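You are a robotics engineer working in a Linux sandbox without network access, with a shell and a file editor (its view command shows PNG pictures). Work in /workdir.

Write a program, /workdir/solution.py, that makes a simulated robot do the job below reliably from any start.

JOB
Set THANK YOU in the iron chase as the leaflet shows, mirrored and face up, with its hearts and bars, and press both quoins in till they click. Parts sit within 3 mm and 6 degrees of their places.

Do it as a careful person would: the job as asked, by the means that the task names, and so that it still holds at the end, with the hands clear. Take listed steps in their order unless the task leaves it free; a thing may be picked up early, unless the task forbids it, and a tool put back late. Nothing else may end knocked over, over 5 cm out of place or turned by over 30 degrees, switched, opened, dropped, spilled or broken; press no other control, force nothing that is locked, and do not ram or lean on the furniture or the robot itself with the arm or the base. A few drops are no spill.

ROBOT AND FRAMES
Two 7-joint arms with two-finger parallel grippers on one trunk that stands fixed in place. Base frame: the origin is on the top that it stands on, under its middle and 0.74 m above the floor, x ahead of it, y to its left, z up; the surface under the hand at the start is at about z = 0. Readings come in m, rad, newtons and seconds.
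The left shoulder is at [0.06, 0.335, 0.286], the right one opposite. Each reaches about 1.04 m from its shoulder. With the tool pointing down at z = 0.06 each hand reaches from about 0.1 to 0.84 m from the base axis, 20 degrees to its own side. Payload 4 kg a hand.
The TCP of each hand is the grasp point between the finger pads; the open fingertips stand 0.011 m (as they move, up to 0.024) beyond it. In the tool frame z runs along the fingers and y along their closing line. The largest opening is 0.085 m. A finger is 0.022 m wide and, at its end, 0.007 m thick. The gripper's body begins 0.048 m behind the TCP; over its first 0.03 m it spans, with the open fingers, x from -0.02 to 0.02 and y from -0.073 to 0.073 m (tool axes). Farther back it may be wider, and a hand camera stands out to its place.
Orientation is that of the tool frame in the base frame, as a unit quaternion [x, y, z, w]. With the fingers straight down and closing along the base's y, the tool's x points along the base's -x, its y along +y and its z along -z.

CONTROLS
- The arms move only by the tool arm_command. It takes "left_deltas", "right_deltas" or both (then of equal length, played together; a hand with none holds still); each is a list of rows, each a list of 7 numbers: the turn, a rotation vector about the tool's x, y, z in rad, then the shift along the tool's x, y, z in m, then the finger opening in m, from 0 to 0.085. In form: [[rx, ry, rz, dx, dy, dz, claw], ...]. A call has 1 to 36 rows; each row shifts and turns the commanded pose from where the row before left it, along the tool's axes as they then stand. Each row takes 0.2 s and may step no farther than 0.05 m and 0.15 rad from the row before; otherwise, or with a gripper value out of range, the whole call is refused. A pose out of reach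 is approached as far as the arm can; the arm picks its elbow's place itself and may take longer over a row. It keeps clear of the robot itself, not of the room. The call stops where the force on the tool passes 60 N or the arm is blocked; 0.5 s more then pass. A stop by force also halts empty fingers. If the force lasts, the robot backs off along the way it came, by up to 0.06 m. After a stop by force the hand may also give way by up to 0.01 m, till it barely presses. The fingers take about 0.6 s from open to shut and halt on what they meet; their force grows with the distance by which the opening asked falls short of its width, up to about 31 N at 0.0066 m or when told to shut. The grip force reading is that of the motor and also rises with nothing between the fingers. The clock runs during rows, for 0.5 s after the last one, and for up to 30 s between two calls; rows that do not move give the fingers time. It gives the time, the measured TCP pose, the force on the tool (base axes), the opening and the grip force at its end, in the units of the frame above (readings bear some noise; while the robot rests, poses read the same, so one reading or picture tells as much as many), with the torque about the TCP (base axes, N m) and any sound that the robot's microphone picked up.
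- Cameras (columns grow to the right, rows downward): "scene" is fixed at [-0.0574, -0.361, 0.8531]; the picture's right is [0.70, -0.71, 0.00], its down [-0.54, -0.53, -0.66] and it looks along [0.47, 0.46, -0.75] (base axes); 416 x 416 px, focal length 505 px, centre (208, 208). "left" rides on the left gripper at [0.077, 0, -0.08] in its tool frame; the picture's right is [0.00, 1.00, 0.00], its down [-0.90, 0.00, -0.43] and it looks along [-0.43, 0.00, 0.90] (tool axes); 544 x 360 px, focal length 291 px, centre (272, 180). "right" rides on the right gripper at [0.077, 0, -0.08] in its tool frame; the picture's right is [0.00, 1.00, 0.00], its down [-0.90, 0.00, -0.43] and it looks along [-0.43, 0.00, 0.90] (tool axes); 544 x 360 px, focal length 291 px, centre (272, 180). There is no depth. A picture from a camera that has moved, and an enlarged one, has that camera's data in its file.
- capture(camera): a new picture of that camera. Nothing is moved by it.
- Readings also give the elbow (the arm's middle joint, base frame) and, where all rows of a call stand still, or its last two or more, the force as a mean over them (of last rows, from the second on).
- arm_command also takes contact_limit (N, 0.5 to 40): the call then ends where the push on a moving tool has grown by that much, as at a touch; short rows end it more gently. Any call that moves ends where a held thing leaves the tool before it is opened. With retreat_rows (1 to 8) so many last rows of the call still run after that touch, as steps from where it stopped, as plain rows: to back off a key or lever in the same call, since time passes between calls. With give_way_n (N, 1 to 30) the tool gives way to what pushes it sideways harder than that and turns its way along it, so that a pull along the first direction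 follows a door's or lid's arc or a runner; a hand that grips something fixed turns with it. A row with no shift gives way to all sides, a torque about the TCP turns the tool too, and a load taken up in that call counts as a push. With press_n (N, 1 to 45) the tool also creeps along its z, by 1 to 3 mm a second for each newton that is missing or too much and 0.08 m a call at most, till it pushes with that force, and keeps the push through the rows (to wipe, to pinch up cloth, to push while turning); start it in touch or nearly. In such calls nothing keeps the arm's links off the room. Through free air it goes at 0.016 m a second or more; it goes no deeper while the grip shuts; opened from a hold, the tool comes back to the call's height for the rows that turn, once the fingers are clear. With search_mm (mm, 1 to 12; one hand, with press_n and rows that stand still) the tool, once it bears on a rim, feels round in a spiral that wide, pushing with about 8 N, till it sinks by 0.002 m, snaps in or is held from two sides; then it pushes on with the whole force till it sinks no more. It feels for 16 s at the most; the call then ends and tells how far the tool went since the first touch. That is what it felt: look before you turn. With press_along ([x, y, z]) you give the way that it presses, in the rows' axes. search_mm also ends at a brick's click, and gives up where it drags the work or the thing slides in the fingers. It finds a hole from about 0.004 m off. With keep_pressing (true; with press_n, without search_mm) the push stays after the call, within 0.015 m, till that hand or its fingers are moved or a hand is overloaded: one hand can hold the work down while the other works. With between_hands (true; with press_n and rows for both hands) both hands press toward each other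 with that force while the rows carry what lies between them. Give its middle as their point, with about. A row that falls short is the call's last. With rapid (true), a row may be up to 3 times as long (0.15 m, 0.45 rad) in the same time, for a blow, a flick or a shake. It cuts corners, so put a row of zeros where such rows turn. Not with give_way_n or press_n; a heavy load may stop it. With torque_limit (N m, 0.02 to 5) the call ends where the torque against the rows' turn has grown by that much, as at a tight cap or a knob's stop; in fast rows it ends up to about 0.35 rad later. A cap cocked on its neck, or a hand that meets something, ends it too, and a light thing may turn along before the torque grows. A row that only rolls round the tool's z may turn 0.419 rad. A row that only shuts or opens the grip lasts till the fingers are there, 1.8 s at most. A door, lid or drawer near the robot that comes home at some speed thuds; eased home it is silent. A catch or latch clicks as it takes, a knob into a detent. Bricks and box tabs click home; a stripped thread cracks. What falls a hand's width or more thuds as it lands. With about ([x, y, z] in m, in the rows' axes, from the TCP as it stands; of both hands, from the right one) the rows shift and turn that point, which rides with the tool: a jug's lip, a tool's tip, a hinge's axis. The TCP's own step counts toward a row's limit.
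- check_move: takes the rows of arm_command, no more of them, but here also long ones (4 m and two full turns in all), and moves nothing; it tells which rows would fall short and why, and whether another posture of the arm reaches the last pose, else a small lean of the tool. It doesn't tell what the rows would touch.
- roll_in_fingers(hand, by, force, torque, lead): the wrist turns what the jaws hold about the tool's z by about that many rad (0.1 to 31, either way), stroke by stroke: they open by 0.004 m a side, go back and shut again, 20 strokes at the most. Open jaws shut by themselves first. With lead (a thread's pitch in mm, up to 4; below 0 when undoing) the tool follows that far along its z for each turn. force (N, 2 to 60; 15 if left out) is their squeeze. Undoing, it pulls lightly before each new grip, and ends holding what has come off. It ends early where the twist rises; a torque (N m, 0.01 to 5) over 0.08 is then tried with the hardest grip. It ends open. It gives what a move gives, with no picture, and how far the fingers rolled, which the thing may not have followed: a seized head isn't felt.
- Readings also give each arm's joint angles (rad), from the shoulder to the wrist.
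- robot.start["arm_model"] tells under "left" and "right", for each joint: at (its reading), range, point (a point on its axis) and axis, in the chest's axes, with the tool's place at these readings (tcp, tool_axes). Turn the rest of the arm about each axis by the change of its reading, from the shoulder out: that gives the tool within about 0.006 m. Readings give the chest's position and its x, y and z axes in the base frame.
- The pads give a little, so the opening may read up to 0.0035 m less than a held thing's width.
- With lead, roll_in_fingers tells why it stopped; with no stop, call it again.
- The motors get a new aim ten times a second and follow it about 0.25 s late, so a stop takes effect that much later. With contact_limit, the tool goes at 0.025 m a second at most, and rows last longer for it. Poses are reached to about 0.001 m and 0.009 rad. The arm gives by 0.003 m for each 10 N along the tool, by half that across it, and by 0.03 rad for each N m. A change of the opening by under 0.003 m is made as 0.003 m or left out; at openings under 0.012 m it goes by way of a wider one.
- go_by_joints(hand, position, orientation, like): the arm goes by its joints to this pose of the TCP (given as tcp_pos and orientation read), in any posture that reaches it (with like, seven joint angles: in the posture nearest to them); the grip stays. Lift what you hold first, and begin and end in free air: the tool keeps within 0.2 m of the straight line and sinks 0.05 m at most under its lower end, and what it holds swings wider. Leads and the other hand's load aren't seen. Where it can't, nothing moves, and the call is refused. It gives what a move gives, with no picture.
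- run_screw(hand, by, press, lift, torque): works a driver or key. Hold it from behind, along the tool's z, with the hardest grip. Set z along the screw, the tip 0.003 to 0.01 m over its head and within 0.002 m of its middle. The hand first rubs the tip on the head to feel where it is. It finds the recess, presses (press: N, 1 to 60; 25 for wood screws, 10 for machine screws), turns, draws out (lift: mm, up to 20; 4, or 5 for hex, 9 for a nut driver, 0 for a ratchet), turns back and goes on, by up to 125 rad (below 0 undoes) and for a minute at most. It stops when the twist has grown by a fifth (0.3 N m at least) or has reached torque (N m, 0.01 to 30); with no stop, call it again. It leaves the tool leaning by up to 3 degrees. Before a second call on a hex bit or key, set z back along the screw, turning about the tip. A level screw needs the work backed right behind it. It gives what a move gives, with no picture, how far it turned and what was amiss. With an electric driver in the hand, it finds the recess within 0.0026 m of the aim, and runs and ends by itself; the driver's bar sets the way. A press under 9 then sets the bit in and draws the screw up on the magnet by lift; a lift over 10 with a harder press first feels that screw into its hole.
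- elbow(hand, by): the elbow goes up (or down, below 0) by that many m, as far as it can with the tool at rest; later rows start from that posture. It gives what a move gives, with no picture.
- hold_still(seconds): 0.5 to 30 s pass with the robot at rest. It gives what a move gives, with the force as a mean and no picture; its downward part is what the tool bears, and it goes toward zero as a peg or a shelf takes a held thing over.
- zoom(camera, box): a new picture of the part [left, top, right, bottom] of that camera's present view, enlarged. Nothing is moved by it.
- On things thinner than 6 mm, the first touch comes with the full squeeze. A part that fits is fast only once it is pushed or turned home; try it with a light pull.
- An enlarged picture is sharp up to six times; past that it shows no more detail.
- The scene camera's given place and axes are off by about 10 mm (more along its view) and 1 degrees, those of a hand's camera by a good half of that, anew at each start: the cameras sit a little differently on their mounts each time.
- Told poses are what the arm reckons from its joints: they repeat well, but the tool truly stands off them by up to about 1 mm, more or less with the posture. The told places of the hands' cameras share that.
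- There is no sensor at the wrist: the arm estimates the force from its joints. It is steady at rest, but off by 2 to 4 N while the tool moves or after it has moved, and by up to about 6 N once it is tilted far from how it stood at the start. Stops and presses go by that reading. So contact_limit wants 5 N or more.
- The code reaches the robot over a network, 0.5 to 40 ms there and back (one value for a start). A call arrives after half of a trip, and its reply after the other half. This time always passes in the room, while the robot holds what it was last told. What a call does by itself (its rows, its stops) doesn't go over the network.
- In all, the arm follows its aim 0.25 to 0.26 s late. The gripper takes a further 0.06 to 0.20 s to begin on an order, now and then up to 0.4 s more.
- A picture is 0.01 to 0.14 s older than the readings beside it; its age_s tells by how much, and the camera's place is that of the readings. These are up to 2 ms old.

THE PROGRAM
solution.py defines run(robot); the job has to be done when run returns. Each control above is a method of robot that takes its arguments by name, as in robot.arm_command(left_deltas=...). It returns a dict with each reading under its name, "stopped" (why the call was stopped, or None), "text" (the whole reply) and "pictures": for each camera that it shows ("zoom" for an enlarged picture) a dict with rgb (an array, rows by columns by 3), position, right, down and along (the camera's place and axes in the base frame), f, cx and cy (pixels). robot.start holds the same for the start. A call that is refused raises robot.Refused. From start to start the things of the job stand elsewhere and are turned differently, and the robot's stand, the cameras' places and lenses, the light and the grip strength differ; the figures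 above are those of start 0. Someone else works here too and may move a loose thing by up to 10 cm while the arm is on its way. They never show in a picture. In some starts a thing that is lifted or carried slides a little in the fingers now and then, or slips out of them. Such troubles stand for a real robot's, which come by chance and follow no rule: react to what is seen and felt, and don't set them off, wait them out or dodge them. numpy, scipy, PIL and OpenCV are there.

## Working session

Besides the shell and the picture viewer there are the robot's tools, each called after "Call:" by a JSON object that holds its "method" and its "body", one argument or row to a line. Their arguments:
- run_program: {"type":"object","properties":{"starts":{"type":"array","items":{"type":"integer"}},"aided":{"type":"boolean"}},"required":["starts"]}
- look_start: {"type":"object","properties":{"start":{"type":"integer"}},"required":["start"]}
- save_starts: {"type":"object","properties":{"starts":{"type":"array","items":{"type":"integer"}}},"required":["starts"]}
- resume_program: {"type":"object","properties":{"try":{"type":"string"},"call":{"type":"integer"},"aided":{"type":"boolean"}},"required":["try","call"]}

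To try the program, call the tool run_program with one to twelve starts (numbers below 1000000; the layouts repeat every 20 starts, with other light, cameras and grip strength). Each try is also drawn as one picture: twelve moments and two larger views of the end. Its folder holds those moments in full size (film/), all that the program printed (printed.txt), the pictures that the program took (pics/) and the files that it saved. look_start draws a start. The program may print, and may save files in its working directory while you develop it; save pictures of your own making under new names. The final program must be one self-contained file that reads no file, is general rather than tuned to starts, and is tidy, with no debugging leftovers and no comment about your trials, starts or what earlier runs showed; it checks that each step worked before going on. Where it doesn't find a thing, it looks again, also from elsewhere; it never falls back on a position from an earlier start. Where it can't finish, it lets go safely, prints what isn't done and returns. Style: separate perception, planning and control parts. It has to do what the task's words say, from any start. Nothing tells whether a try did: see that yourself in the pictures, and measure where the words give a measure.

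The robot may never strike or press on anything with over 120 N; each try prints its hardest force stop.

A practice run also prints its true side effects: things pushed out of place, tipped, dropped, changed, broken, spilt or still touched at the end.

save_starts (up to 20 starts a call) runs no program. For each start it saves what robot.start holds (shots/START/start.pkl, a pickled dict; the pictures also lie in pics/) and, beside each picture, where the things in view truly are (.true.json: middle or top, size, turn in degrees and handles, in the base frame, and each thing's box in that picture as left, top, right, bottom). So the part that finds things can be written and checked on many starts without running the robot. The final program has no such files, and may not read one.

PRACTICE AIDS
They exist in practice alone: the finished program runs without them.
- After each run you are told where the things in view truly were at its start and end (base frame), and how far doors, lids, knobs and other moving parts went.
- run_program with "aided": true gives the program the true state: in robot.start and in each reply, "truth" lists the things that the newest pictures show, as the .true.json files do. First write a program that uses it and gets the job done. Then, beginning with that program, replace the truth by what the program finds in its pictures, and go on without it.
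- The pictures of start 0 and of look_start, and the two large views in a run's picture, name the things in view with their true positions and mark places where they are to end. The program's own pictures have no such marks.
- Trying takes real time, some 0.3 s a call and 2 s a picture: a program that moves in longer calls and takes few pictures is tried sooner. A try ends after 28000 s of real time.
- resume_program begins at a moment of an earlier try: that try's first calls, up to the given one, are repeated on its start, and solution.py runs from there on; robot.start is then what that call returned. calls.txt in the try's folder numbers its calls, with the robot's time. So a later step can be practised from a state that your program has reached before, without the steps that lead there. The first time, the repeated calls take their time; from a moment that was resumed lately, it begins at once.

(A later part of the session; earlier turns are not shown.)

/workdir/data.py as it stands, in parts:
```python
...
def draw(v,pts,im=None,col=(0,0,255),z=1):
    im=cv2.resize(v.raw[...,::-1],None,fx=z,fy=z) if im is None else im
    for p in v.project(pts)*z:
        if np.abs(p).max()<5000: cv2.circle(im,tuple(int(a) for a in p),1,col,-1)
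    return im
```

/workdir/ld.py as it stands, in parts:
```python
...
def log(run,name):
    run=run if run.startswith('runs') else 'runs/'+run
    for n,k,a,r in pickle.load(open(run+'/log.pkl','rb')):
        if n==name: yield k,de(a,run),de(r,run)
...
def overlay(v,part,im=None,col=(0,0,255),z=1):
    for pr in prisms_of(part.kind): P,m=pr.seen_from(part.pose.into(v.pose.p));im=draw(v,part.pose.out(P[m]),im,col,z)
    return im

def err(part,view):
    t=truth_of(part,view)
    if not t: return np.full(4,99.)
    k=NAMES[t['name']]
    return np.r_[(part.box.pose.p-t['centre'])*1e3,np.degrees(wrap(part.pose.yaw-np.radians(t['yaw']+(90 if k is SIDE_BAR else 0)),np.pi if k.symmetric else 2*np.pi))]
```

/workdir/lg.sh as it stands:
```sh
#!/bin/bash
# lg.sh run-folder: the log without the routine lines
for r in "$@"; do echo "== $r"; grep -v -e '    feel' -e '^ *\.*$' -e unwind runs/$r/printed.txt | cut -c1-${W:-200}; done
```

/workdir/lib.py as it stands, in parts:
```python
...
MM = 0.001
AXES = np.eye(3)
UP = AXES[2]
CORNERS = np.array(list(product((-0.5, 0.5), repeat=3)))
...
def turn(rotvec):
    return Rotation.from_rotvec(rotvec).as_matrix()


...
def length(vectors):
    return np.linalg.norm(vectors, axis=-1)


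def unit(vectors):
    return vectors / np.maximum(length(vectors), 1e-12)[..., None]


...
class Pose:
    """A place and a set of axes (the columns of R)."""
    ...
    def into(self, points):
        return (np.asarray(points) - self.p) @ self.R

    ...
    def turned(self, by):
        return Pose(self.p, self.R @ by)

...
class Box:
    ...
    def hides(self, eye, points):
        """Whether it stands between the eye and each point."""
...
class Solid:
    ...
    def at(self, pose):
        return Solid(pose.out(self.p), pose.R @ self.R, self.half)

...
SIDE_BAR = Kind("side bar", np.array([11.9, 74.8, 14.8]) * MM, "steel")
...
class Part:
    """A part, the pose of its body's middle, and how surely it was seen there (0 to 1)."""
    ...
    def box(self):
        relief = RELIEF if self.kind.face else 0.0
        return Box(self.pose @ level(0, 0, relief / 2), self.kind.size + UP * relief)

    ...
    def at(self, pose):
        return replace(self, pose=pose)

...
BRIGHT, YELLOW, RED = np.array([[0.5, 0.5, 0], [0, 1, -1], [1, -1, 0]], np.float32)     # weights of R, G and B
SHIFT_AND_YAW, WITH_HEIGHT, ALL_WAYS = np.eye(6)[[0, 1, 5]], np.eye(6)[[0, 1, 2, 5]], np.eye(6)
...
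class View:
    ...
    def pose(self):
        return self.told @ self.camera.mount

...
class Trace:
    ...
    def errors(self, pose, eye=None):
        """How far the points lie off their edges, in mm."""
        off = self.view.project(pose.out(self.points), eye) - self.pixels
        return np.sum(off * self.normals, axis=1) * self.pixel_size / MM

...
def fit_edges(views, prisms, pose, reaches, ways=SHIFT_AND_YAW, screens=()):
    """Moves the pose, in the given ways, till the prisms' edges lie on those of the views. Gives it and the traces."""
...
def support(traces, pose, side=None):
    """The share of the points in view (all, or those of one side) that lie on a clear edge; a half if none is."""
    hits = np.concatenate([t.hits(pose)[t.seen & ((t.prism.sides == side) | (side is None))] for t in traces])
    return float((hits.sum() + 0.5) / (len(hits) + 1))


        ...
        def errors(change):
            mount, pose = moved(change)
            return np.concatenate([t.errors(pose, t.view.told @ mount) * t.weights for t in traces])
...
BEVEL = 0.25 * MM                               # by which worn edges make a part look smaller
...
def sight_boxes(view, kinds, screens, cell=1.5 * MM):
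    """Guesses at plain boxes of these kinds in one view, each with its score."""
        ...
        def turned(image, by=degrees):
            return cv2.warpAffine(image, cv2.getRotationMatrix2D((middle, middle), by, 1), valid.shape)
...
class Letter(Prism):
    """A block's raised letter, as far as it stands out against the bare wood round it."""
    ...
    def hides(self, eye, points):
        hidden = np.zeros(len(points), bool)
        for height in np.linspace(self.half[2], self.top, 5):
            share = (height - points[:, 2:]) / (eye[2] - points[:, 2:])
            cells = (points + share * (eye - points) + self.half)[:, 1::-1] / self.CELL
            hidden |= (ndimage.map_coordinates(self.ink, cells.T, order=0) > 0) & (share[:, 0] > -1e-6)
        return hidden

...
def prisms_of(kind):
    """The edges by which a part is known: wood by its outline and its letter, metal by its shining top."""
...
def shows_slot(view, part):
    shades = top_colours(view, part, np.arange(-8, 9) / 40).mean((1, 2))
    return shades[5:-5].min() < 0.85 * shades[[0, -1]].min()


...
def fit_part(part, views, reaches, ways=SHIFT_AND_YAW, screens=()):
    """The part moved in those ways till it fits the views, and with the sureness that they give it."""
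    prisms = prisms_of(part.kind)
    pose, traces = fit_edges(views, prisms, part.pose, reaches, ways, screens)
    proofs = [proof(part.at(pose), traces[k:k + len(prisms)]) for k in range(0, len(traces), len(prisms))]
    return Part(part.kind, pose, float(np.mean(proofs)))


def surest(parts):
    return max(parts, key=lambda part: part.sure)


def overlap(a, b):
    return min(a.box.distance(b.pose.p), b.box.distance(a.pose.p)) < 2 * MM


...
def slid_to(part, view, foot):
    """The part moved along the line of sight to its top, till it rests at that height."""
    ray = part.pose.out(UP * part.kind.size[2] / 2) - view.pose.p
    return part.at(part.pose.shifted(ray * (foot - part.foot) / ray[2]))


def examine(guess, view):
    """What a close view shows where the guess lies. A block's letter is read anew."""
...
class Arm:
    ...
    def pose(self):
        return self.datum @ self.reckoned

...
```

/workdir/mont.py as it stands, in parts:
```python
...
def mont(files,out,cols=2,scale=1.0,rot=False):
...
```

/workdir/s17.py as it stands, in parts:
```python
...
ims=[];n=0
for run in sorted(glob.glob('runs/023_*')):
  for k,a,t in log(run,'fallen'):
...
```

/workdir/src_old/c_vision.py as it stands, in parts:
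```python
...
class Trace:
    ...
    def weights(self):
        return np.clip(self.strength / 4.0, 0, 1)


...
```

```bash
cd /workdir && cat s12.py data.py mont.py
```

```text
# s12.py run:call ... : overlays of locate / see_held / see_in_chase at these calls
from ld import *
import sys
ims=[]
for arg in sys.argv[1:]:
    run,c=arg.split(':')
    for name in ('locate','see_held','see_in_chase','see_fallen'):
        for k,a,r in log(run,name):
            if k!=int(c): continue
            for v in a[1] if isinstance(a[1],list) else [a[1]]:
                im=None
                if name=='see_held': im=overlay(v,a[0],im,(0,255,0))
                for p,s in zip(r,FORME) if isinstance(r,list) else [(r,None)]:
                    im=overlay(v,p,im)
                    if s and (p.sure<0.7 or length(a[2].into(p.pose.p)-s.pose.p)>0.0012): print(k,p.kind.name,round(p.sure,2),((a[2].into(p.pose.p)-s.pose.p)*1e3).round(1),err(p,v).round(1))
                ims.append(im)
mont(ims,'v/m.png',2)
from lib import *
import pickle,glob,os
from mont import mont
np.set_printoptions(precision=2,suppress=True,linewidth=200)
c_,s_=np.cos(LENS_TILT),np.sin(LENS_TILT)
MOUNT=LENS
def mkview(p,cam,opening=0.085):
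    v=View(p,cam,None,opening);v.tool=v.told@MOUNT.inverse();return v
NAMES={'heart block':BLOCKS['heart'],'long bar':LONG_BAR,'side bar':SIDE_BAR,'long brass quoin':BRASS_QUOIN,'short steel quoin':STEEL_QUOIN}
NAMES.update({f'letter {k.lower()} block':v for k,v in BLOCKS.items()})
def true_part(t):
    k=NAMES[t['name']];return Part(k,level(*t['centre'][:2],t['foot_top_z'][0]+k.size[2]/2,np.radians(t['yaw']+(90 if k is SIDE_BAR else 0))))
def load(s):
    D=pickle.load(open(sorted(glob.glob(f'/workdir/runs/008_start{s}/data.pkl'))[-1],'rb'))
    C={h:Camera() for h in('left','right')};ch={}
    cf=f'/workdir/v/calb{s}.pkl'
    S=[mkview(p,C[h]) for h,p,q in D['survey']];T=[mkview(p,C[h]) for h,p in D['tiles']];K=[mkview(p,C[h]) for h,p in D['cal']]
    for h in C: C[h].white=neutral_colour([v for v in S if v.camera is C[h]])
    if os.path.exists(cf):
        m,ch=pickle.load(open(cf,'rb'))
        for h in C: C[h].mount=m[h]
    else:
        for h in C:
            F=[(v,find_chase(v)) for v in S if v.camera is C[h]];F=[f for f in F if f[1]]
            ch[h]=calibrate(C[h],[v for v in K if v.camera is C[h]]+[f[0] for f in F],F[0][1])
        pickle.dump(({h:C[h].mount for h in C},ch),open(cf,'wb'))
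    st=pickle.load(open(f'/workdir/shots/{s}/start.pkl','rb'))
    Z=[mkview(st['pictures'][h],C[h]) for h in C]
    return dict(S=S,T=T,K=K,C=C,Z=Z,chase=ch,truth=list(D['truth'].values()),D=D)
def draw(v,pts,im=None,col=(0,0,255),z=1):
    im=cv2.resize(v.raw[...,::-1],None,fx=z,fy=z) if im is None else im
    for p in v.project(pts)*z:
        if np.abs(p).max()<5000: cv2.circle(im,tuple(int(a) for a in p),1,col,-1)
    return im
import sys,cv2,numpy as np
def mont(files,out,cols=2,scale=1.0,rot=False):
    im=[cv2.imread(f) if isinstance(f,str) else f for f in files]
    if rot: im=[a[::-1,::-1] for a in im]
    h=max(a.shape[0] for a in im);w=max(a.shape[1] for a in im)
    im=[np.pad(a,((0,h-a.shape[0]),(0,w-a.shape[1]),(0,0))) for a in im]
    while len(im)%cols: im.append(im[0]*0)
    a=np.vstack([np.hstack(im[i:i+cols]) for i in range(0,len(im),cols)])
    if scale!=1: a=cv2.resize(a,None,fx=scale,fy=scale,interpolation=cv2.INTER_CUBIC if scale>1 else cv2.INTER_AREA)
    cv2.imwrite(out,a)
if __name__=='__main__':
    mont(sys.argv[4:],sys.argv[1],int(sys.argv[2]),float(sys.argv[3]))
```

```bash
cd /workdir && python3 s12.py 024_start2:617 024_start2:642
```

```text
(no output)
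```

View /workdir/v/m.png

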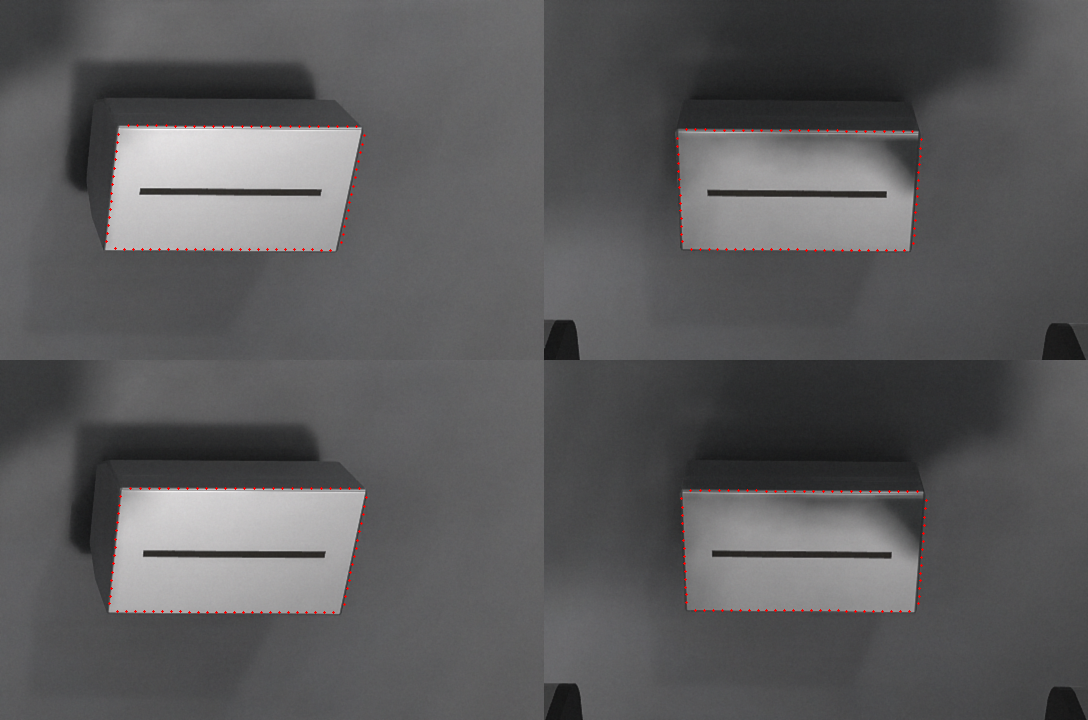

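```bash
cd /workdir && ./lg.sh 024_start1 | grep -B3 -A1 'side bar: it' | cut -c1-200 | head -40; grep -h CHECK runs/02[0-4]*/printed.txt | sed 's/^[^(]*(row [0-9]*: //' | cut -c1-40 | sort | uniq -c
```

```text
[551 710s]   chase 12 long bar least 0.85 worst 0.9 err [ 1.4  3.1 -0.6] -0.5 tilt 0
[552 710s]   plan right final c0.8 lean 0 q [ 0.1  0.9 -1.1  1.4  0.6  1.4  1.9]
[557 715s]   locate side bar 0.45 [ 456. -124.    2.] err [ 6.8  5.5 -5.7] -0.7 tilt 0
side bar: it is not where it was
[559 716s]   plan right final c0.8 lean 0 q [-0.1  0.8 -0.9  1.8  0.8  0.9  1.5]
[563 720s]   locate side bar 0.41 [ 290. -627.    7.] NOTHING THERE
side bar: it is not where it was
[568 723s] searched side bar 0.63 [ 440. -627.   10.]
[569 723s]   plan right final c0.8 lean 0 q [-1.8  0.8 -0.9  1.7  0.2  1.1  1.9]
[573 728s]   locate side bar 0.41 [ 441. -628.    7.] NOTHING THERE
side bar: it is not where it was
[583 734s] searched side bar 0.67 [ 549. -627.   10.]
[584 734s]   plan right final c0.8 lean 0 q [-1.4  0.5 -0.6  2.  -0.1  0.4  1. ]
[588 741s]   locate side bar 0.37 [ 546. -628.    7.] NOTHING THERE
side bar: it is not where it was
[602 752s] searched side bar 0.64 [375.  47.  15.]
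[603 752s]   plan right final c3.1 lean 10 q [-0.1  0.3 -1.   2.3  0.   0.4  0.7]
[607 758s]   locate side bar 0.60 [379.  55.  22.] NOTHING THERE
side bar: it is not where it was
[660 813s] searched side bar 0.65 [320.  50.  15.]
[661 813s]   plan left final c3.1 lean 10 q [ 0.2  0.1  0.3  2.4 -0.5  1.   2.5]
[665 823s]   locate side bar 0.57 [318.  50.  15.] NOTHING THERE
side bar: it is not where it was
[714 877s] searched side bar 0.62 [382.  50.  15.]
[715 877s]   plan left final c2.9 lean 10 q [ 0.2  0.1  0.3  2.4 -0.5  1.   2.5]
[719 886s]   locate side bar 0.58 [377.  59.  28.] NOTHING THERE
side bar: it is not where it was
[765 941s] searched side bar 0.66 [309.  50.  15.]
[766 941s]   plan left final c3.1 lean 10 q [ 0.2  0.1  0.3  2.4 -0.5  1.   2.5]
[770 950s]   locate side bar 0.54 [317.  50.  15.] NOTHING THERE
side bar: it is not where it was
[788 968s] searched side bar 0.64 [ 376. -103.   15.]
[789 968s]   plan left final c2.6 lean 10 q [ 0.6  0.4  0.3  1.9 -0.7  0.8  1.8]
[793 977s]   locate side bar 0.54 [ 380. -103.   15.] NOTHING THERE
side bar: it is not where it was
[798 984s] searched side bar 0.95 [ 449. -129.   10.]
      7 the arm would meet the other arm; short 
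     88 the arm would meet the robot's body; sho
```

```bash
cd /workdir && python3 s12.py 024_start1:557 024_start1:563 024_start1:607
```

```text
(no output)
```

View /workdir/v/m.png

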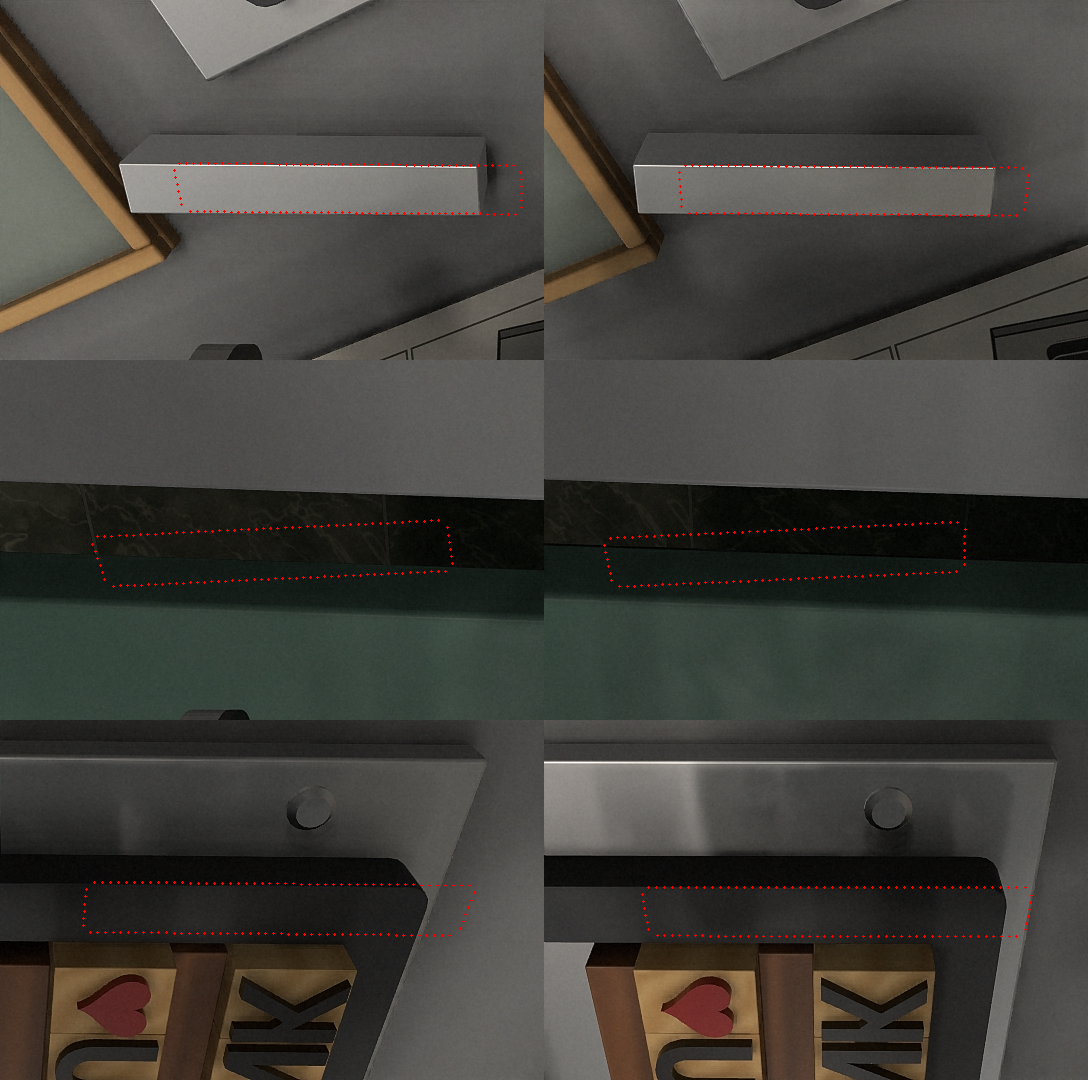

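```bash
cd /workdir && cat > s18.py <<'E'
from ld import *
for k,a,r in log('024_start1','examine'):
    if r.kind is SIDE_BAR and r.sure>0.6: print(k,a[0].pose.p*1e3,r.pose.p*1e3,r.sure,err(r,a[1]),a[1].pic, a[1].pose.p)
for k,a,r in log('024_start1','locate'):
    if k==557:
        g,V,F=a;print('guess',g.pose.p*1e3,err(g,V[0]),F)
        for f in {g.foot,*F}:
            s=slid_to(g,V[-1],f);e=examine(s,V[-1]);p=fit_part(e,V,(3,1.5,.8),WITH_HEIGHT)
            print(f,err(s,V[0]),err(e,V[0]),e.sure,err(p,V[0]),p.sure)
E
python3 s18.py
```

```text
63 [ 448.99 -129.31    9.9 ] [ 448.65 -129.09    9.9 ] 0.9240854684685522 [-0.35 -0.09  1.9  -0.67] 21 [ 0.38 -0.12  0.34]
82 [ 298.82 -626.29    9.9 ] [ 297.07 -626.05    9.9 ] 0.6312279155884793 [ -82.93 -213.05   -3.1   -89.36] 32 [ 0.16 -0.5   0.34]
568 [ 446.64 -627.29    9.9 ] [ 440.46 -627.36    9.9 ] 0.6329327834855298 [ 121.46 -371.36   -5.1    88.89] 115 [ 0.3  -0.62  0.25]
582 [ 544.21 -628.93    9.9 ] [ 548.56 -627.45    9.9 ] 0.6730678644141205 [ 229.56 -371.45   -5.1    88.66] 121 [ 0.45 -0.63  0.25]
601 [373.63  46.06  15.4 ] [374.62  46.76  15.4 ] 0.6435609081003176 [-10.38  17.76  -4.6  179.87] 130 [0.26 0.02 0.29]
660 [320.86  48.76  15.4 ] [319.8   50.34  15.4 ] 0.6499436926717775 [-28.2   20.34  -4.6  179.89] 159 [0.22 0.2  0.28]
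681 [ 385.17 -104.28   15.4 ] [ 385.28 -103.26   15.4 ] 0.6072433832138292 [  0.28 -50.26  -4.6  179.71] 168 [0.44 0.02 0.28]
681 [ 374.79 -104.28   15.4 ] [ 385.04 -103.28   15.4 ] 0.6106056250414061 [  0.04 -50.28  -4.6  179.75] 168 [0.44 0.02 0.28]
713 [374.    49.16  15.4 ] [382.4   49.62  15.4 ] 0.6201494622233567 [ -2.6   20.62  -4.6  179.77] 184 [0.22 0.2  0.28]
765 [320.18  48.73  15.4 ] [309.37  50.16  15.4 ] 0.6647594825421759 [-38.63  20.16  -4.6  179.85] 208 [0.22 0.2  0.28]
787 [ 385.62 -104.37   15.4 ] [ 375.92 -103.17   15.4 ] 0.6403619227595377 [ -9.08 -50.17  -4.6  179.87] 218 [0.44 0.02 0.28]
788 [ 320.35 -104.37   15.4 ] [ 323.   -103.12   15.4 ] 0.6146883811988451 [-25.   -50.12  -4.6  179.92] 219 [0.44 0.02 0.28]
798 [ 448.99 -129.07    9.9 ] [ 448.96 -129.05    9.9 ] 0.952496410931917 [-0.04 -0.05  1.9  -0.69] 223 [ 0.38 -0.11  0.24]
guess [ 448.65 -129.09    9.9 ] [-0.35 -0.09  1.9  -0.67] [0.0, 0.005]
0.0 [ 0.96 -0.77 -0.6  -0.67] [ 0.44 -0.85 -0.6  -0.68] 0.9445893642631554 [ 2.23 -2.7  -4.45 -0.66] 0.3715687596648808
0.0024999999999999996 [-0.35 -0.09  1.9  -0.67] [-0.86 -0.17  1.9  -0.68] 0.944855576716839 [ 2.22 -2.69 -4.43 -0.66] 0.3715777420667324
0.005 [-1.66  0.58  4.4  -0.67] [ 1.54  8.19  4.4  -0.65] 0.4851475105565345 [ 6.75  5.16 -5.67 -0.66] 0.4387378981292169
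```

```bash
cd /workdir && cat > s18.py <<'E'
from ld import *
ims=[]
for k,a,r in log('024_start1','locate'):
    if k==557:
        g,V,F=a
        e=examine(slid_to(g,V[-1],0),V[-1])
        for v in V:
            p=fit_part(e,[v],(3,1.5,.8));print(err(p,v),p.sure)
        p=e
        for reach in (3,1.5,.8):
            pose,tr=fit_edges(V,prisms_of(SIDE_BAR),p.pose,(reach,),WITH_HEIGHT)
            print([[ (round(np.median(t.errors(p.pose)[t.prism.sides==s]),2),round(t.weights[t.prism.sides==s].mean(),2)) for s in range(4)] for t in tr]);p=p.at(pose);print(err(p,v))
        ims+=[overlay(v,e) for v in V]
mont(ims,'v/m.png',2)
E
python3 s18.py | sed 's/np.float64//g'
```

```text
[ 0.82 -1.28 -0.6  -0.63] 0.9343794188400252
[ 0.45 -0.85 -0.6  -0.68] 0.9283707200504783
[[((-0.16), np.float32(1.0)), ((-0.35), np.float32(1.0)), ((0.29), np.float32(1.0)), ((0.55), np.float32(1.0))], [((0.1), np.float32(1.0)), ((0.07), np.float32(1.0)), ((0.1), np.float32(1.0)), ((0.07), np.float32(1.0))]]
[ 0.93 -1.36 -1.32 -0.66]
[[((-0.35), np.float32(1.0)), ((-0.13), np.float32(1.0)), ((0.14), np.float32(1.0)), ((0.29), np.float32(1.0))], [((0.15), np.float32(1.0)), ((0.25), np.float32(1.0)), ((-0.32), np.float32(1.0)), ((-0.17), np.float32(1.0))]]
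[ 1.01 -1.44 -1.52 -0.66]
[[((-0.44), np.float32(1.0)), ((-0.14), np.float32(1.0)), ((0.13), np.float32(1.0)), ((0.29), np.float32(1.0))], [((0.12), np.float32(1.0)), ((0.24), np.float32(1.0)), ((-0.41), np.float32(1.0)), ((-0.16), np.float32(1.0))]]
[ 2.23 -2.7  -4.45 -0.66]
```

```bash
cd /workdir && cat > s19.py <<'E'
from ld import *
import time
def cases():
    for run in sorted(glob.glob('runs/023_*')):
        for k,a,t in log(run,'fallen'): yield a,t
def guess_fallen(kind,view,screens):
    G=[]
    for k in range(3):
        axes=np.roll(AXES,k,axis=0)
        lying=replace(kind,size=axes@kind.size)
        G+=[(s,Part(kind,p.pose.turned(axes))) for s,p in sight_boxes(view,[lying],screens)]
    return sorted(G,key=lambda g:-g[0])
if __name__=='__main__':
  out=[]
  for n,((kind,here,V,chase,parts),t) in enumerate(cases()):
    t0=time.time();G=guess_fallen(kind,V[0],[])
    G=[(s,g) for s,g in G if not any(overlap(g,p) for p in parts)]
    c=np.array(t['centre']);D=[length(g.pose.p[:2]-c[:2])*1e3 for s,g in G]
    print(n,kind.name,t['tilt'],t['foot_top_z'][0],'fell %.0f'%(1e3*length(c[:2]-here.p[:2])),' '.join('%.2f/%.0f'%(s,d) for (s,g),d in list(zip(G,D))[:5]),'%.1fs'%(time.time()-t0))
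    out.append(G)
E
python3 s19.py
```

```text
0 steel quoin 0 0.0 fell 3 0.59/1 0.49/1 0.16/190 0.15/187 0.13/35 0.4s
1 brass quoin 36 0.0 fell 13 0.35/6 0.26/5 0.3s
2 long bar 90 0.0 fell 6 0.64/1 0.55/1 0.21/20 0.20/68 0.4s
3 side bar 180 0.0 fell 86 0.90/1 0.80/2 0.20/178 0.15/255 0.14/30 0.5s
4 O 90 0.008 fell 36 0.53/2 0.52/1 0.50/2 0.48/215 0.4s
5 Y 90 0.005 fell 42 0.63/1 0.57/1 0.48/2 0.36/155 0.4s
6 A 0 0.005 fell 3 0.13/174 0.12/129 0.4s
7 U 180 0.0 fell 90 0.23/10 0.21/93 0.21/12 0.20/12 0.4s
8 heart 90 0.005 fell 34 0.57/1 0.55/1 0.51/5 0.4s
9 T 180 0.005 fell 48 0.66/1 0.54/1 0.34/5 0.14/74 0.4s
10 K 90 0.0 fell 21 0.62/1 0.53/1 0.51/0 0.4s
11 steel quoin 0 0.0 fell 13 0.56/1 0.48/1 0.16/175 0.12/7 0.4s
12 side bar 180 0.0 fell 38 0.89/1 0.70/2 0.18/117 0.18/42 0.15/21 0.4s
13 brass quoin 180 0.0 fell 45 0.66/2 0.54/1 0.13/13 0.3s
14 long bar 0 0.0 fell 66 0.56/1 0.33/1 0.3s
15 O 90 0.008 fell 43 0.56/2 0.54/2 0.52/2 0.45/218 0.17/129 0.4s
16 heart 180 0.0 fell 39 0.74/2 0.73/1 0.62/3 0.4s
17 T 0 0.02 fell 2  0.3s
18 K 90 0.0 fell 61 0.58/3 0.49/2 0.47/2 0.3s
19 H 0 0.0 fell 103  0.3s
20 A 180 0.0 fell 53 0.84/2 0.81/2 0.66/3 0.23/164 0.22/116 0.4s
21 U 0 0.005 fell 2 0.22/174 0.22/176 0.21/171 0.4s
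22 long bar 0 0.0 fell 50 0.53/4 0.43/3 0.14/35 0.4s
23 side bar 0 0.01 fell 3 0.41/1 0.39/187 0.37/3 0.35/130 0.33/168 0.3s
24 long bar 0 0.0 fell 75 0.55/3 0.51/2 0.13/38 0.3s
25 O 90 0.005 fell 63 0.58/3 0.56/3 0.48/2 0.4s
26 Y 90 0.0 fell 92 0.75/3 0.61/3 0.60/3 0.5s
27 N 82 0.008 fell 19 0.46/4 0.46/4 0.38/3 0.5s
28 T 90 0.005 fell 41 0.52/2 0.46/6 0.39/3 0.15/87 0.12/105 0.4s
29 K 0 0.008 fell 13 0.13/1 0.13/2 0.4s
30 heart 90 0.0 fell 54 0.67/2 0.55/2 0.51/3 0.34/215 0.30/220 0.4s
31 U 0 0.02 fell 1 0.15/173 0.15/3 0.14/174 0.13/2 0.13/177 0.4s
32 long bar 0 0.0 fell 18 0.36/1 0.30/1 0.4s
33 side bar 180 0.0 fell 51 0.85/1 0.68/1 0.50/121 0.43/154 0.42/107 0.4s
34 brass quoin 90 0.0 fell 13 0.49/2 0.37/1 0.4s
35 steel quoin 66 0.002 fell 13 0.62/98 0.40/4 0.37/107 0.36/154 0.35/108 0.4s
36 U 90 0.0 fell 78 0.74/1 0.73/1 0.68/1 0.30/231 0.27/228 0.4s
37 N 90 0.0 fell 108 0.63/0 0.63/0 0.52/1 0.4s
38 Y 90 0.0 fell 65 0.78/3 0.63/2 0.61/4 0.4s
39 O 90 0.005 fell 85 0.58/1 0.54/3 0.53/3 0.4s
40 H 90 0.0 fell 68 0.64/1 0.56/2 0.55/2 0.5s
41 heart 91 0.005 fell 23 0.62/2 0.59/3 0.51/1 0.4s
```

```bash
cd /workdir && cat > s20.py <<'E'
from s19 import *
from scipy.spatial import ConvexHull
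class Body(Edges):
    def __init__(self, corners, tone, letter=None):
        hull = ConvexHull(corners)
        edges = [(*corners[np.delete(face, k)], hull.equations[[i, j], :3]) for i, face in enumerate(hull.simplices)
                 for k, j in enumerate(hull.neighbors[i]) if i < j and hull.equations[i, :3] @ hull.equations[j, :3] < 0.99]
        super().__init__([(a, b, unit(normals.sum(0))) for a, b, normals in edges], tone)
        self.normals, self.letter = np.array([edges[side][2] for side in self.sides]), letter
    def seen_from(self, eye):
        facing = np.sum(np.einsum("ij,ikj->ik", eye - self.points, self.normals) > 0, axis=1)
        seen = facing > 0 if self.tone is None else facing == 1
        if self.letter:
            seen &= ~self.letter.hides(eye, self.points - Letter.MARGIN * self.outward * [1, 1, 0])
        return self.points, seen
def corners_of(kind,inset=0.34,knee=0.1):
    corners=CORNERS*(kind.size-BEVEL)
    if not kind.slotted: return corners
    low=corners[::2]
    return np.vstack([corners[1::2],low*[1,1,knee],low*(1-inset*AXES[np.argmin(kind.size[:2])])])
TURNS=Rotation.create_group('O').as_matrix().round()
@lru_cache
def body_of(kind): return Body(corners_of(kind),{'type':-YELLOW,'wood':-RED}.get(kind.material))
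def fit_body(part,views,reaches,screens=()):
    pose,tr=fit_edges(views,[body_of(part.kind)],part.pose,reaches,ALL_WAYS,screens)
    return Part(part.kind,pose,support(tr,pose))
def see(guess,views):
    top=guess.pose.p+UP*(guess.pose.p[2]-guess.foot);ray=top-views[0].pose.p
    side=[guess.pose.R[:,k] for k in range(3) if abs(guess.pose.R[2,k])<.5]
    tilts=[turn(a*s) for a in side for s in (-.45,.45)]+[AXES]
    starts=[guess.at(Pose(guess.pose.p+ray*(f*MM-guess.foot)/ray[2],T@guess.pose.R)) for f in (0,7,14,21,30) for T in tilts]
    best=surest(fit_body(s,views[1:],(6,4,2.5,1.5)) for s in starts)
    return sorted((fit_body(best.at(best.pose.turned(T)),views[1:],(4,2.5,1.5,1)) for T in TURNS),key=lambda p:-p.sure)
if __name__=='__main__':
  import sys
  ims=[]
  for n,((kind,here,V,chase,parts),t) in enumerate(cases()):
    if sys.argv[1:] and str(n) not in sys.argv[1:]: continue
    t0=time.time();c=np.array(t['centre'])
    G=[g for s,g in guess_fallen(kind,V[0],[]) if length(g.pose.p[:2]-c[:2])<0.02]
    if not G: continue
    P=see(G[0],V);p=P[0]
    print(n,kind.name,t['tilt'],len(V),'tilt %.0f'%np.degrees(p.pose.tilt),(p.box.pose.p-c)*1e3,' '.join('%.2f'%q.sure for q in P[:12:2]),'%.1fs'%(time.time()-t0))
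    if sys.argv[1:]:
        for v in V[1:]:
            pts,m=body_of(kind).seen_from(p.pose.into(v.pose.p));ims.append(draw(v,p.pose.out(pts[m])))
        ims+=[ims[-1]*0]*(5-len(V))
  if ims: mont(ims,'v/m.png',4,0.7)
E
python3 s20.py; python3 s20.py 1 13 34 35 23 >/dev/null
```

```text
0 steel quoin 0 5 tilt 1 [-0.35 -0.53  0.23] 0.73 0.62 0.54 0.52 0.32 0.32 1.4s
1 brass quoin 36 5 tilt 34 [-0.18 -1.37  0.14] 0.82 0.63 0.56 0.48 0.32 0.32 1.4s
2 long bar 90 5 tilt 93 [-0.18 -0.68  0.47] 0.75 0.75 0.71 0.71 0.21 0.21 1.3s
3 side bar 180 5 tilt 0 [-0.09 -1.61 -0.52] 0.88 0.88 0.61 0.61 0.28 0.28 1.3s
4 O 90 5 tilt 90 [ 0.76 -1.11 -0.58] 0.75 0.75 0.48 0.48 0.44 0.44 1.0s
5 Y 90 5 tilt 89 [ 1.87  0.6  -0.42] 0.84 0.84 0.78 0.78 0.46 0.46 1.1s
7 U 180 5 tilt 1 [-0.19 -1.16  1.83] 0.81 0.81 0.69 0.69 0.35 0.35 1.1s
8 heart 90 5 tilt 90 [-0.28 -0.6  -0.02] 0.86 0.86 0.57 0.57 0.43 0.43 1.1s
9 T 180 5 tilt 180 [ 0.35 -0.74 -0.71] 0.92 0.92 0.61 0.61 0.37 0.37 1.1s
10 K 90 5 tilt 89 [-1.31  0.67 -0.09] 0.55 0.55 0.49 0.49 0.42 0.42 1.0s
11 steel quoin 0 5 tilt 0 [-1.11 -0.85  0.55] 0.78 0.61 0.57 0.54 0.41 0.41 1.3s
12 side bar 180 5 tilt 179 [ 0.2  -0.15  0.88] 0.90 0.90 0.78 0.78 0.35 0.35 1.2s
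13 brass quoin 180 5 tilt 21 [-2.39  0.36 -3.82] 0.56 0.55 0.49 0.48 0.29 0.26 1.3s
14 long bar 0 5 tilt 3 [-0.39 -0.85 -0.42] 0.89 0.89 0.53 0.53 0.28 0.28 1.1s
15 O 90 5 tilt 90 [-0.56  1.09  0.15] 0.69 0.69 0.49 0.49 0.42 0.42 1.0s
16 heart 180 5 tilt 180 [-1.42 -1.1  -0.38] 0.96 0.96 0.65 0.65 0.44 0.44 1.1s
18 K 90 5 tilt 90 [-0.5  -3.83 -0.28] 0.80 0.80 0.56 0.56 0.41 0.41 1.1s
20 A 180 5 tilt 0 [-0.94 -1.6   1.92] 0.86 0.86 0.71 0.71 0.40 0.40 1.0s
22 long bar 0 5 tilt 0 [-0.34  0.41  0.59] 0.83 0.83 0.47 0.47 0.22 0.22 1.3s
23 side bar 0 5 tilt 1 [-0.22  0.97 -0.65] 0.80 0.80 0.59 0.59 0.33 0.33 1.2s
24 long bar 0 5 tilt 2 [-0.14  2.36 -0.43] 0.81 0.81 0.69 0.69 0.13 0.13 1.2s
25 O 90 5 tilt 90 [-1.13  3.63  0.29] 0.92 0.92 0.71 0.71 0.49 0.49 1.0s
26 Y 90 5 tilt 90 [-1.03  1.66 -0.14] 0.90 0.90 0.79 0.79 0.50 0.50 1.0s
27 N 82 5 tilt 97 [-1.82  3.15 -0.06] 0.65 0.65 0.65 0.65 0.38 0.38 1.0s
28 T 90 5 tilt 90 [-2.82 -0.12  0.09] 0.86 0.86 0.55 0.55 0.44 0.44 1.1s
29 K 0 5 tilt 0 [-0.19  1.05 -0.37] 0.73 0.73 0.56 0.56 0.51 0.51 1.1s
30 heart 90 5 tilt 89 [-0.28  1.96 -0.39] 0.86 0.86 0.53 0.53 0.41 0.41 1.0s
31 U 0 5 tilt 179 [-0.63  1.39 -2.75] 0.82 0.82 0.66 0.66 0.52 0.52 1.0s
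32 long bar 0 5 tilt 1 [-0.83  0.37  0.21] 0.77 0.77 0.67 0.67 0.17 0.17 1.2s
33 side bar 180 5 tilt 1 [-0.38  0.35 -0.57] 0.84 0.84 0.64 0.64 0.28 0.28 1.2s
34 brass quoin 90 5 tilt 91 [-1.45 -0.46 -0.2 ] 0.63 0.53 0.51 0.50 0.23 0.23 1.4s
35 steel quoin 66 5 tilt 67 [-1.02 -0.33 -0.54] 0.71 0.63 0.50 0.48 0.28 0.27 1.3s
36 U 90 5 tilt 90 [-1.05  0.41  0.72] 0.82 0.82 0.73 0.73 0.45 0.45 1.1s
37 N 90 5 tilt 180 [-0.34  1.35 -0.99] 0.82 0.82 0.82 0.82 0.42 0.42 1.1s
38 Y 90 5 tilt 90 [-1.54  0.21  0.18] 0.88 0.88 0.80 0.80 0.51 0.51 1.1s
39 O 90 5 tilt 90 [ 1.16 -1.57  0.17] 0.86 0.86 0.56 0.56 0.56 0.56 1.1s
40 H 90 5 tilt 90 [-0.51 -2.34  0.16] 0.83 0.83 0.74 0.74 0.48 0.48 1.1s
41 heart 91 5 tilt 89 [2.05 0.13 0.3 ] 0.81 0.81 0.49 0.49 0.47 0.47 1.1s
```

View /workdir/v/m.png

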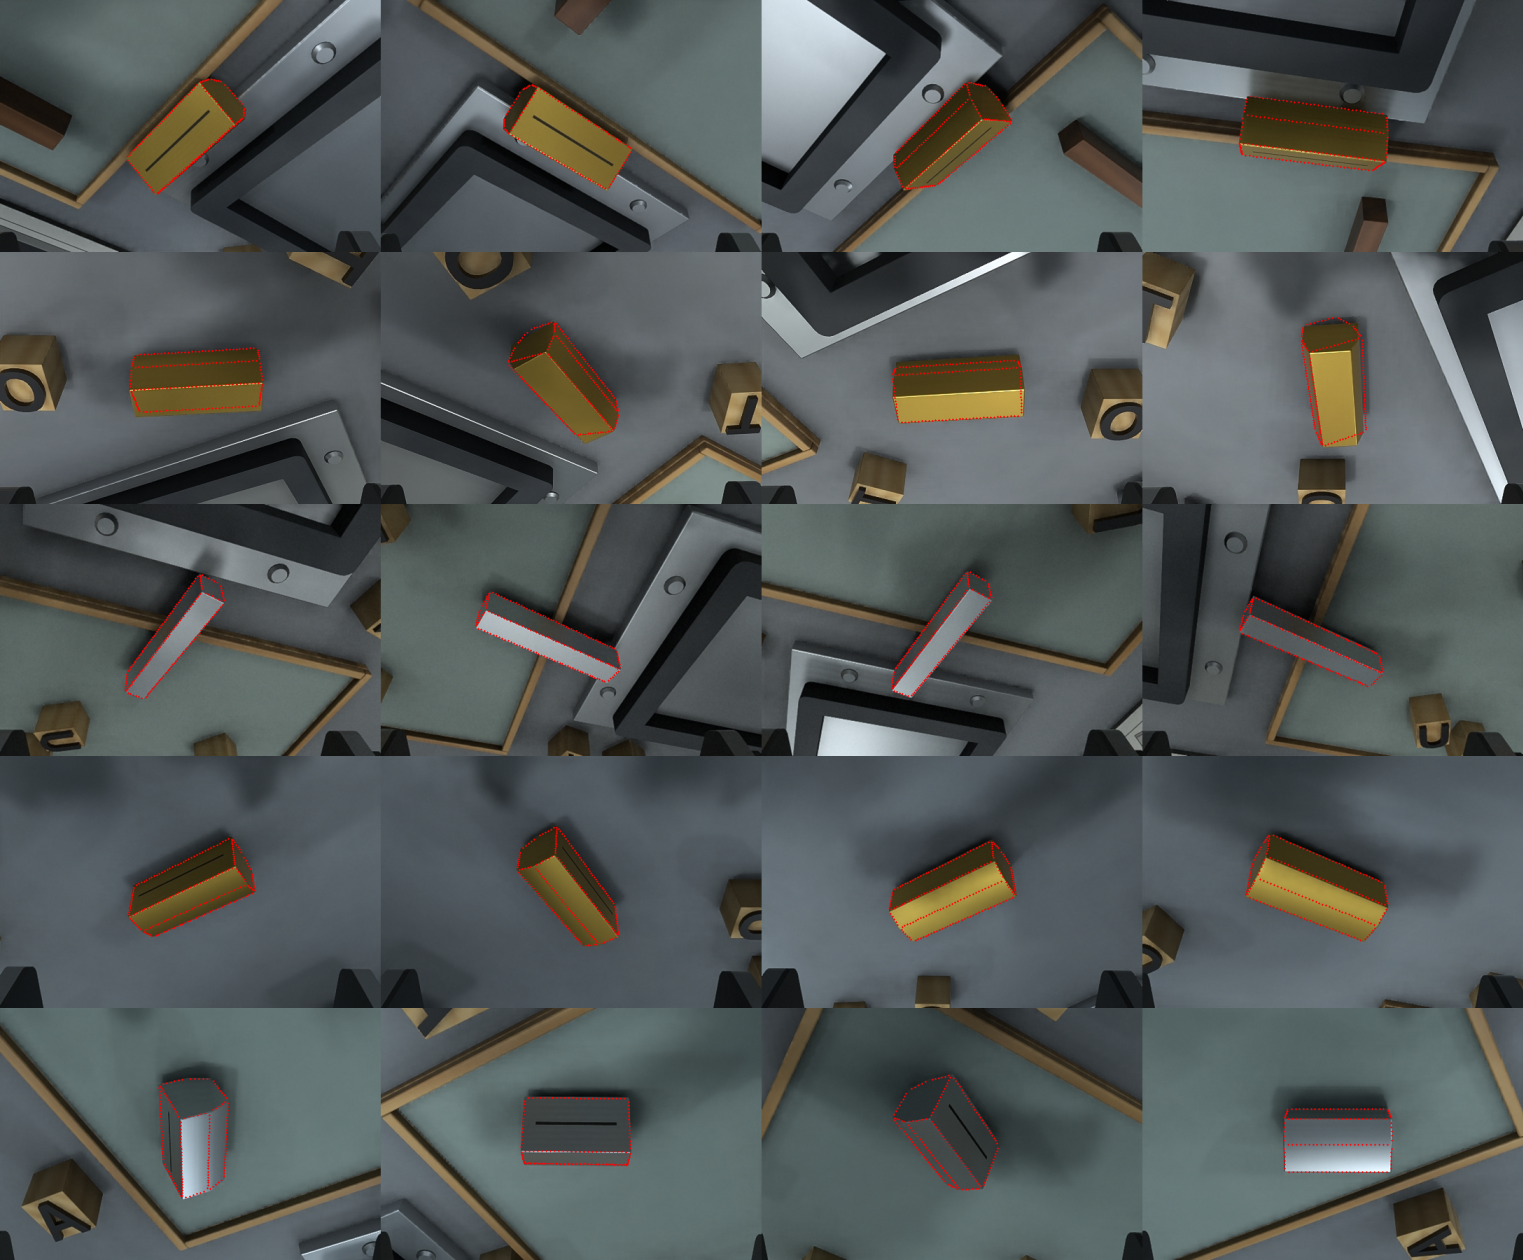

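```bash
cd /workdir && cat > s21.py <<'E'
from s20 import *
def marked(part,views):
    views=[v for v in views if unit(part.pose.into(v.pose.p))[2]>0.3]
    if not views or part.kind.material=='wood' or part.kind is SIDE_BAR: return 0.3
    if part.kind.face:
        pose,tr=fit_edges(views,prisms_of(part.kind)[1:],part.pose,(1.2,0.8),np.eye(6)[:3]);return support(tr,pose)
    return np.mean([shows_slot(v,part) for v in views])
def see(guess,views,screens=()):
    tilts=[AXES]+[turn(a*s) for a in guess.pose.R.T if abs(a[2])<.5 for s in (-.45,.45)]
    shapes={frozenset(map(tuple,(corners_of(guess.kind)@T.T).round(5))):T for T in TURNS if np.abs(np.abs(T)@guess.kind.size-guess.kind.size).max()<5*MM}
    ray=unit(guess.pose.p-views[0].pose.p)
    starts=[guess.at(Pose(guess.pose.p-ray*f*MM,L@guess.pose.R@T)) for f in (0,8,16,26) for L in tilts for T in shapes.values()]
    rough=sorted((fit_body(s,views[1:],(6,4,2.5)) for s in starts),key=lambda p:-p.sure)[:8]
    best=surest(fit_body(s,views[1:],(2.5,1.5,1)) for s in rough)
    O=[fit_body(best.at(best.pose.turned(T)),views[1:],(4,2.5,1.5,1)) for T in TURNS]
    return sorted(((p,marked(p,views[1:])) for p in O),key=lambda p:-p[0].sure-p[1]),len(starts)
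if __name__=='__main__':
  import sys
  ims=[]
  for n,((kind,here,V,chase,parts),t) in enumerate(cases()):
    if sys.argv[1:] and str(n) not in sys.argv[1:]: continue
    t0=time.time();c=np.array(t['centre'])
    G=[g for s,g in guess_fallen(kind,V[0],[]) if length(g.pose.p[:2]-c[:2])<0.02]
    if not G: continue
    P,ns=see(G[0],V);p=P[0][0]
    print(n,kind.name,t['tilt'],ns,'tilt %.0f'%np.degrees(p.pose.tilt),(p.box.pose.p-c)*1e3,' '.join('%.2f+%.2f(%.0f)'%(q.sure,m,np.degrees(q.pose.tilt)) for q,m in P[:4]),'%.1fs'%(time.time()-t0))
    if sys.argv[1:]:
        for v in V[1:]:
            pts,m=body_of(kind).seen_from(p.pose.into(v.pose.p));ims.append(draw(v,p.pose.out(pts[m])))
        ims+=[ims[-1]*0]*(5-len(V))
  if ims: mont(ims,'v/m.png',4,0.7)
E
python3 s21.py
```

```text
0 steel quoin 0 80 tilt 1 [-0.35 -0.53  0.23] 0.73+1.00(1) 0.73+1.00(1) 0.32+1.00(91) 0.32+1.00(91) 2.1s
1 brass quoin 36 80 tilt 34 [-0.17 -1.37  0.13] 0.82+1.00(34) 0.82+1.00(34) 0.29+1.00(87) 0.29+1.00(87) 2.3s
2 long bar 90 40 tilt 86 [-0.18 -0.68  0.46] 0.75+0.30(86) 0.75+0.30(86) 0.75+0.30(94) 0.75+0.30(94) 1.4s
3 side bar 180 40 tilt 180 [-0.09 -1.61 -0.53] 0.88+0.30(180) 0.88+0.30(180) 0.88+0.30(0) 0.88+0.30(0) 1.4s
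4 O 90 120 tilt 90 [ 0.76 -1.11 -0.59] 0.75+0.91(90) 0.75+0.91(90) 0.75+0.20(90) 0.75+0.16(90) 2.0s
5 Y 90 120 tilt 91 [ 0.   -0.75 -0.46] 0.84+0.97(91) 0.78+0.30(179) 0.78+0.30(179) 0.84+0.14(91) 2.1s
7 U 180 60 tilt 180 [-0.13 -1.15 -0.48] 0.86+0.30(180) 0.86+0.30(180) 0.69+0.30(89) 0.69+0.29(91) 1.4s
8 heart 90 60 tilt 90 [-0.28 -0.6  -0.02] 0.86+0.89(90) 0.86+0.30(90) 0.86+0.28(90) 0.86+0.26(90) 1.4s
9 T 180 60 tilt 180 [ 0.35 -0.74 -0.71] 0.92+0.30(180) 0.92+0.30(180) 0.92+0.05(0) 0.92+0.04(0) 1.4s
10 K 90 60 tilt 91 [-0.04 -1.25 -0.13] 0.55+0.75(91) 0.55+0.21(89) 0.55+0.20(91) 0.42+0.30(168) 1.4s
11 steel quoin 0 80 tilt 0 [-1.11 -0.85  0.55] 0.77+1.00(0) 0.77+1.00(0) 0.38+1.00(89) 0.38+1.00(89) 2.0s
12 side bar 180 40 tilt 1 [ 0.2  -0.15  0.87] 0.89+0.30(1) 0.89+0.30(1) 0.89+0.30(179) 0.89+0.30(179) 1.3s
13 brass quoin 180 80 tilt 180 [-1.78 -0.24 -0.36] 0.57+0.30(180) 0.57+0.30(180) 0.49+0.00(91) 0.49+0.00(91) 2.3s
14 long bar 0 40 tilt 3 [-0.39 -0.85 -0.42] 0.89+0.30(3) 0.89+0.30(177) 0.89+0.30(177) 0.89+0.30(3) 1.3s
15 O 90 120 tilt 90 [-1.02 -1.17  0.16] 0.70+0.95(90) 0.70+0.95(90) 0.42+0.70(91) 0.42+0.70(91) 2.1s
16 heart 180 60 tilt 180 [-1.42 -1.1  -0.38] 0.96+0.30(180) 0.96+0.30(180) 0.96+0.04(0) 0.96+0.04(0) 1.4s
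18 K 90 60 tilt 90 [-0.55 -1.53 -0.29] 0.80+0.80(90) 0.80+0.22(90) 0.80+0.09(90) 0.80+0.09(90) 1.4s
20 A 180 120 tilt 180 [-0.94 -1.61 -0.38] 0.86+0.30(180) 0.86+0.30(180) 0.71+0.23(92) 0.71+0.22(88) 2.1s
22 long bar 0 40 tilt 180 [-0.34  0.4   0.59] 0.84+0.30(180) 0.84+0.30(0) 0.84+0.30(0) 0.84+0.30(180) 1.4s
23 side bar 0 40 tilt 179 [-0.22  0.97 -0.65] 0.80+0.30(179) 0.80+0.30(1) 0.80+0.30(179) 0.80+0.30(1) 1.4s
24 long bar 0 40 tilt 2 [-0.14  2.36 -0.43] 0.81+0.30(2) 0.81+0.30(2) 0.81+0.30(178) 0.81+0.30(178) 1.3s
25 O 90 120 tilt 90 [-1.22  1.33  0.29] 0.92+0.97(90) 0.92+0.97(90) 0.92+0.19(90) 0.92+0.19(90) 2.0s
26 Y 90 120 tilt 90 [-0.99  1.64 -0.16] 0.90+0.90(90) 0.90+0.20(90) 0.90+0.20(90) 0.90+0.15(90) 2.1s
27 N 82 60 tilt 83 [-1.6   0.88  0.24] 0.65+0.91(83) 0.65+0.91(83) 0.65+0.66(97) 0.65+0.64(97) 1.4s
28 T 90 60 tilt 90 [-1.03  1.32  0.1 ] 0.86+0.76(90) 0.86+0.61(90) 0.86+0.16(90) 0.86+0.14(90) 1.4s
29 K 0 60 tilt 0 [-0.18  1.05 -0.36] 0.73+0.87(0) 0.73+0.30(180) 0.73+0.30(180) 0.73+0.23(0) 1.4s
30 heart 90 60 tilt 89 [-0.28  1.95 -0.39] 0.85+0.83(89) 0.85+0.28(89) 0.85+0.20(91) 0.85+0.16(91) 1.4s
31 U 0 60 tilt 1 [-0.61  1.36 -0.44] 0.82+0.88(1) 0.82+0.58(1) 0.82+0.30(179) 0.82+0.30(179) 1.4s
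32 long bar 0 40 tilt 1 [-0.83  0.39  0.21] 0.77+0.30(1) 0.77+0.30(179) 0.77+0.30(1) 0.77+0.30(179) 1.4s
33 side bar 180 40 tilt 179 [-0.39  0.35 -0.57] 0.84+0.30(179) 0.84+0.30(179) 0.84+0.30(1) 0.84+0.30(1) 1.4s
34 brass quoin 90 80 tilt 91 [-1.44 -0.46 -0.19] 0.64+1.00(91) 0.64+1.00(91) 0.50+0.30(172) 0.50+0.30(172) 2.3s
35 steel quoin 66 80 tilt 67 [-1.02 -0.33 -0.54] 0.71+1.00(67) 0.71+1.00(67) 0.63+0.30(160) 0.63+0.30(160) 2.1s
36 U 90 60 tilt 90 [-1.05  0.41  0.72] 0.82+0.93(90) 0.82+0.64(90) 0.82+0.42(90) 0.82+0.41(90) 1.5s
37 N 90 60 tilt 90 [-0.71  0.27  0.16] 0.82+0.85(90) 0.82+0.85(90) 0.82+0.38(90) 0.82+0.38(90) 1.4s
38 Y 90 120 tilt 90 [-1.54  0.21  0.17] 0.88+0.86(90) 0.88+0.35(90) 0.88+0.23(90) 0.80+0.30(90) 2.2s
39 O 90 120 tilt 90 [-0.69 -0.21  0.17] 0.86+0.88(90) 0.86+0.88(90) 0.86+0.30(90) 0.86+0.29(90) 2.1s
40 H 90 120 tilt 90 [-0.66 -0.04  0.15] 0.83+0.79(90) 0.83+0.74(90) 0.74+0.38(90) 0.74+0.37(90) 2.1s
41 heart 91 60 tilt 91 [-0.24  0.38  0.26] 0.81+0.82(91) 0.81+0.24(89) 0.81+0.19(89) 0.81+0.15(91) 1.4s
```

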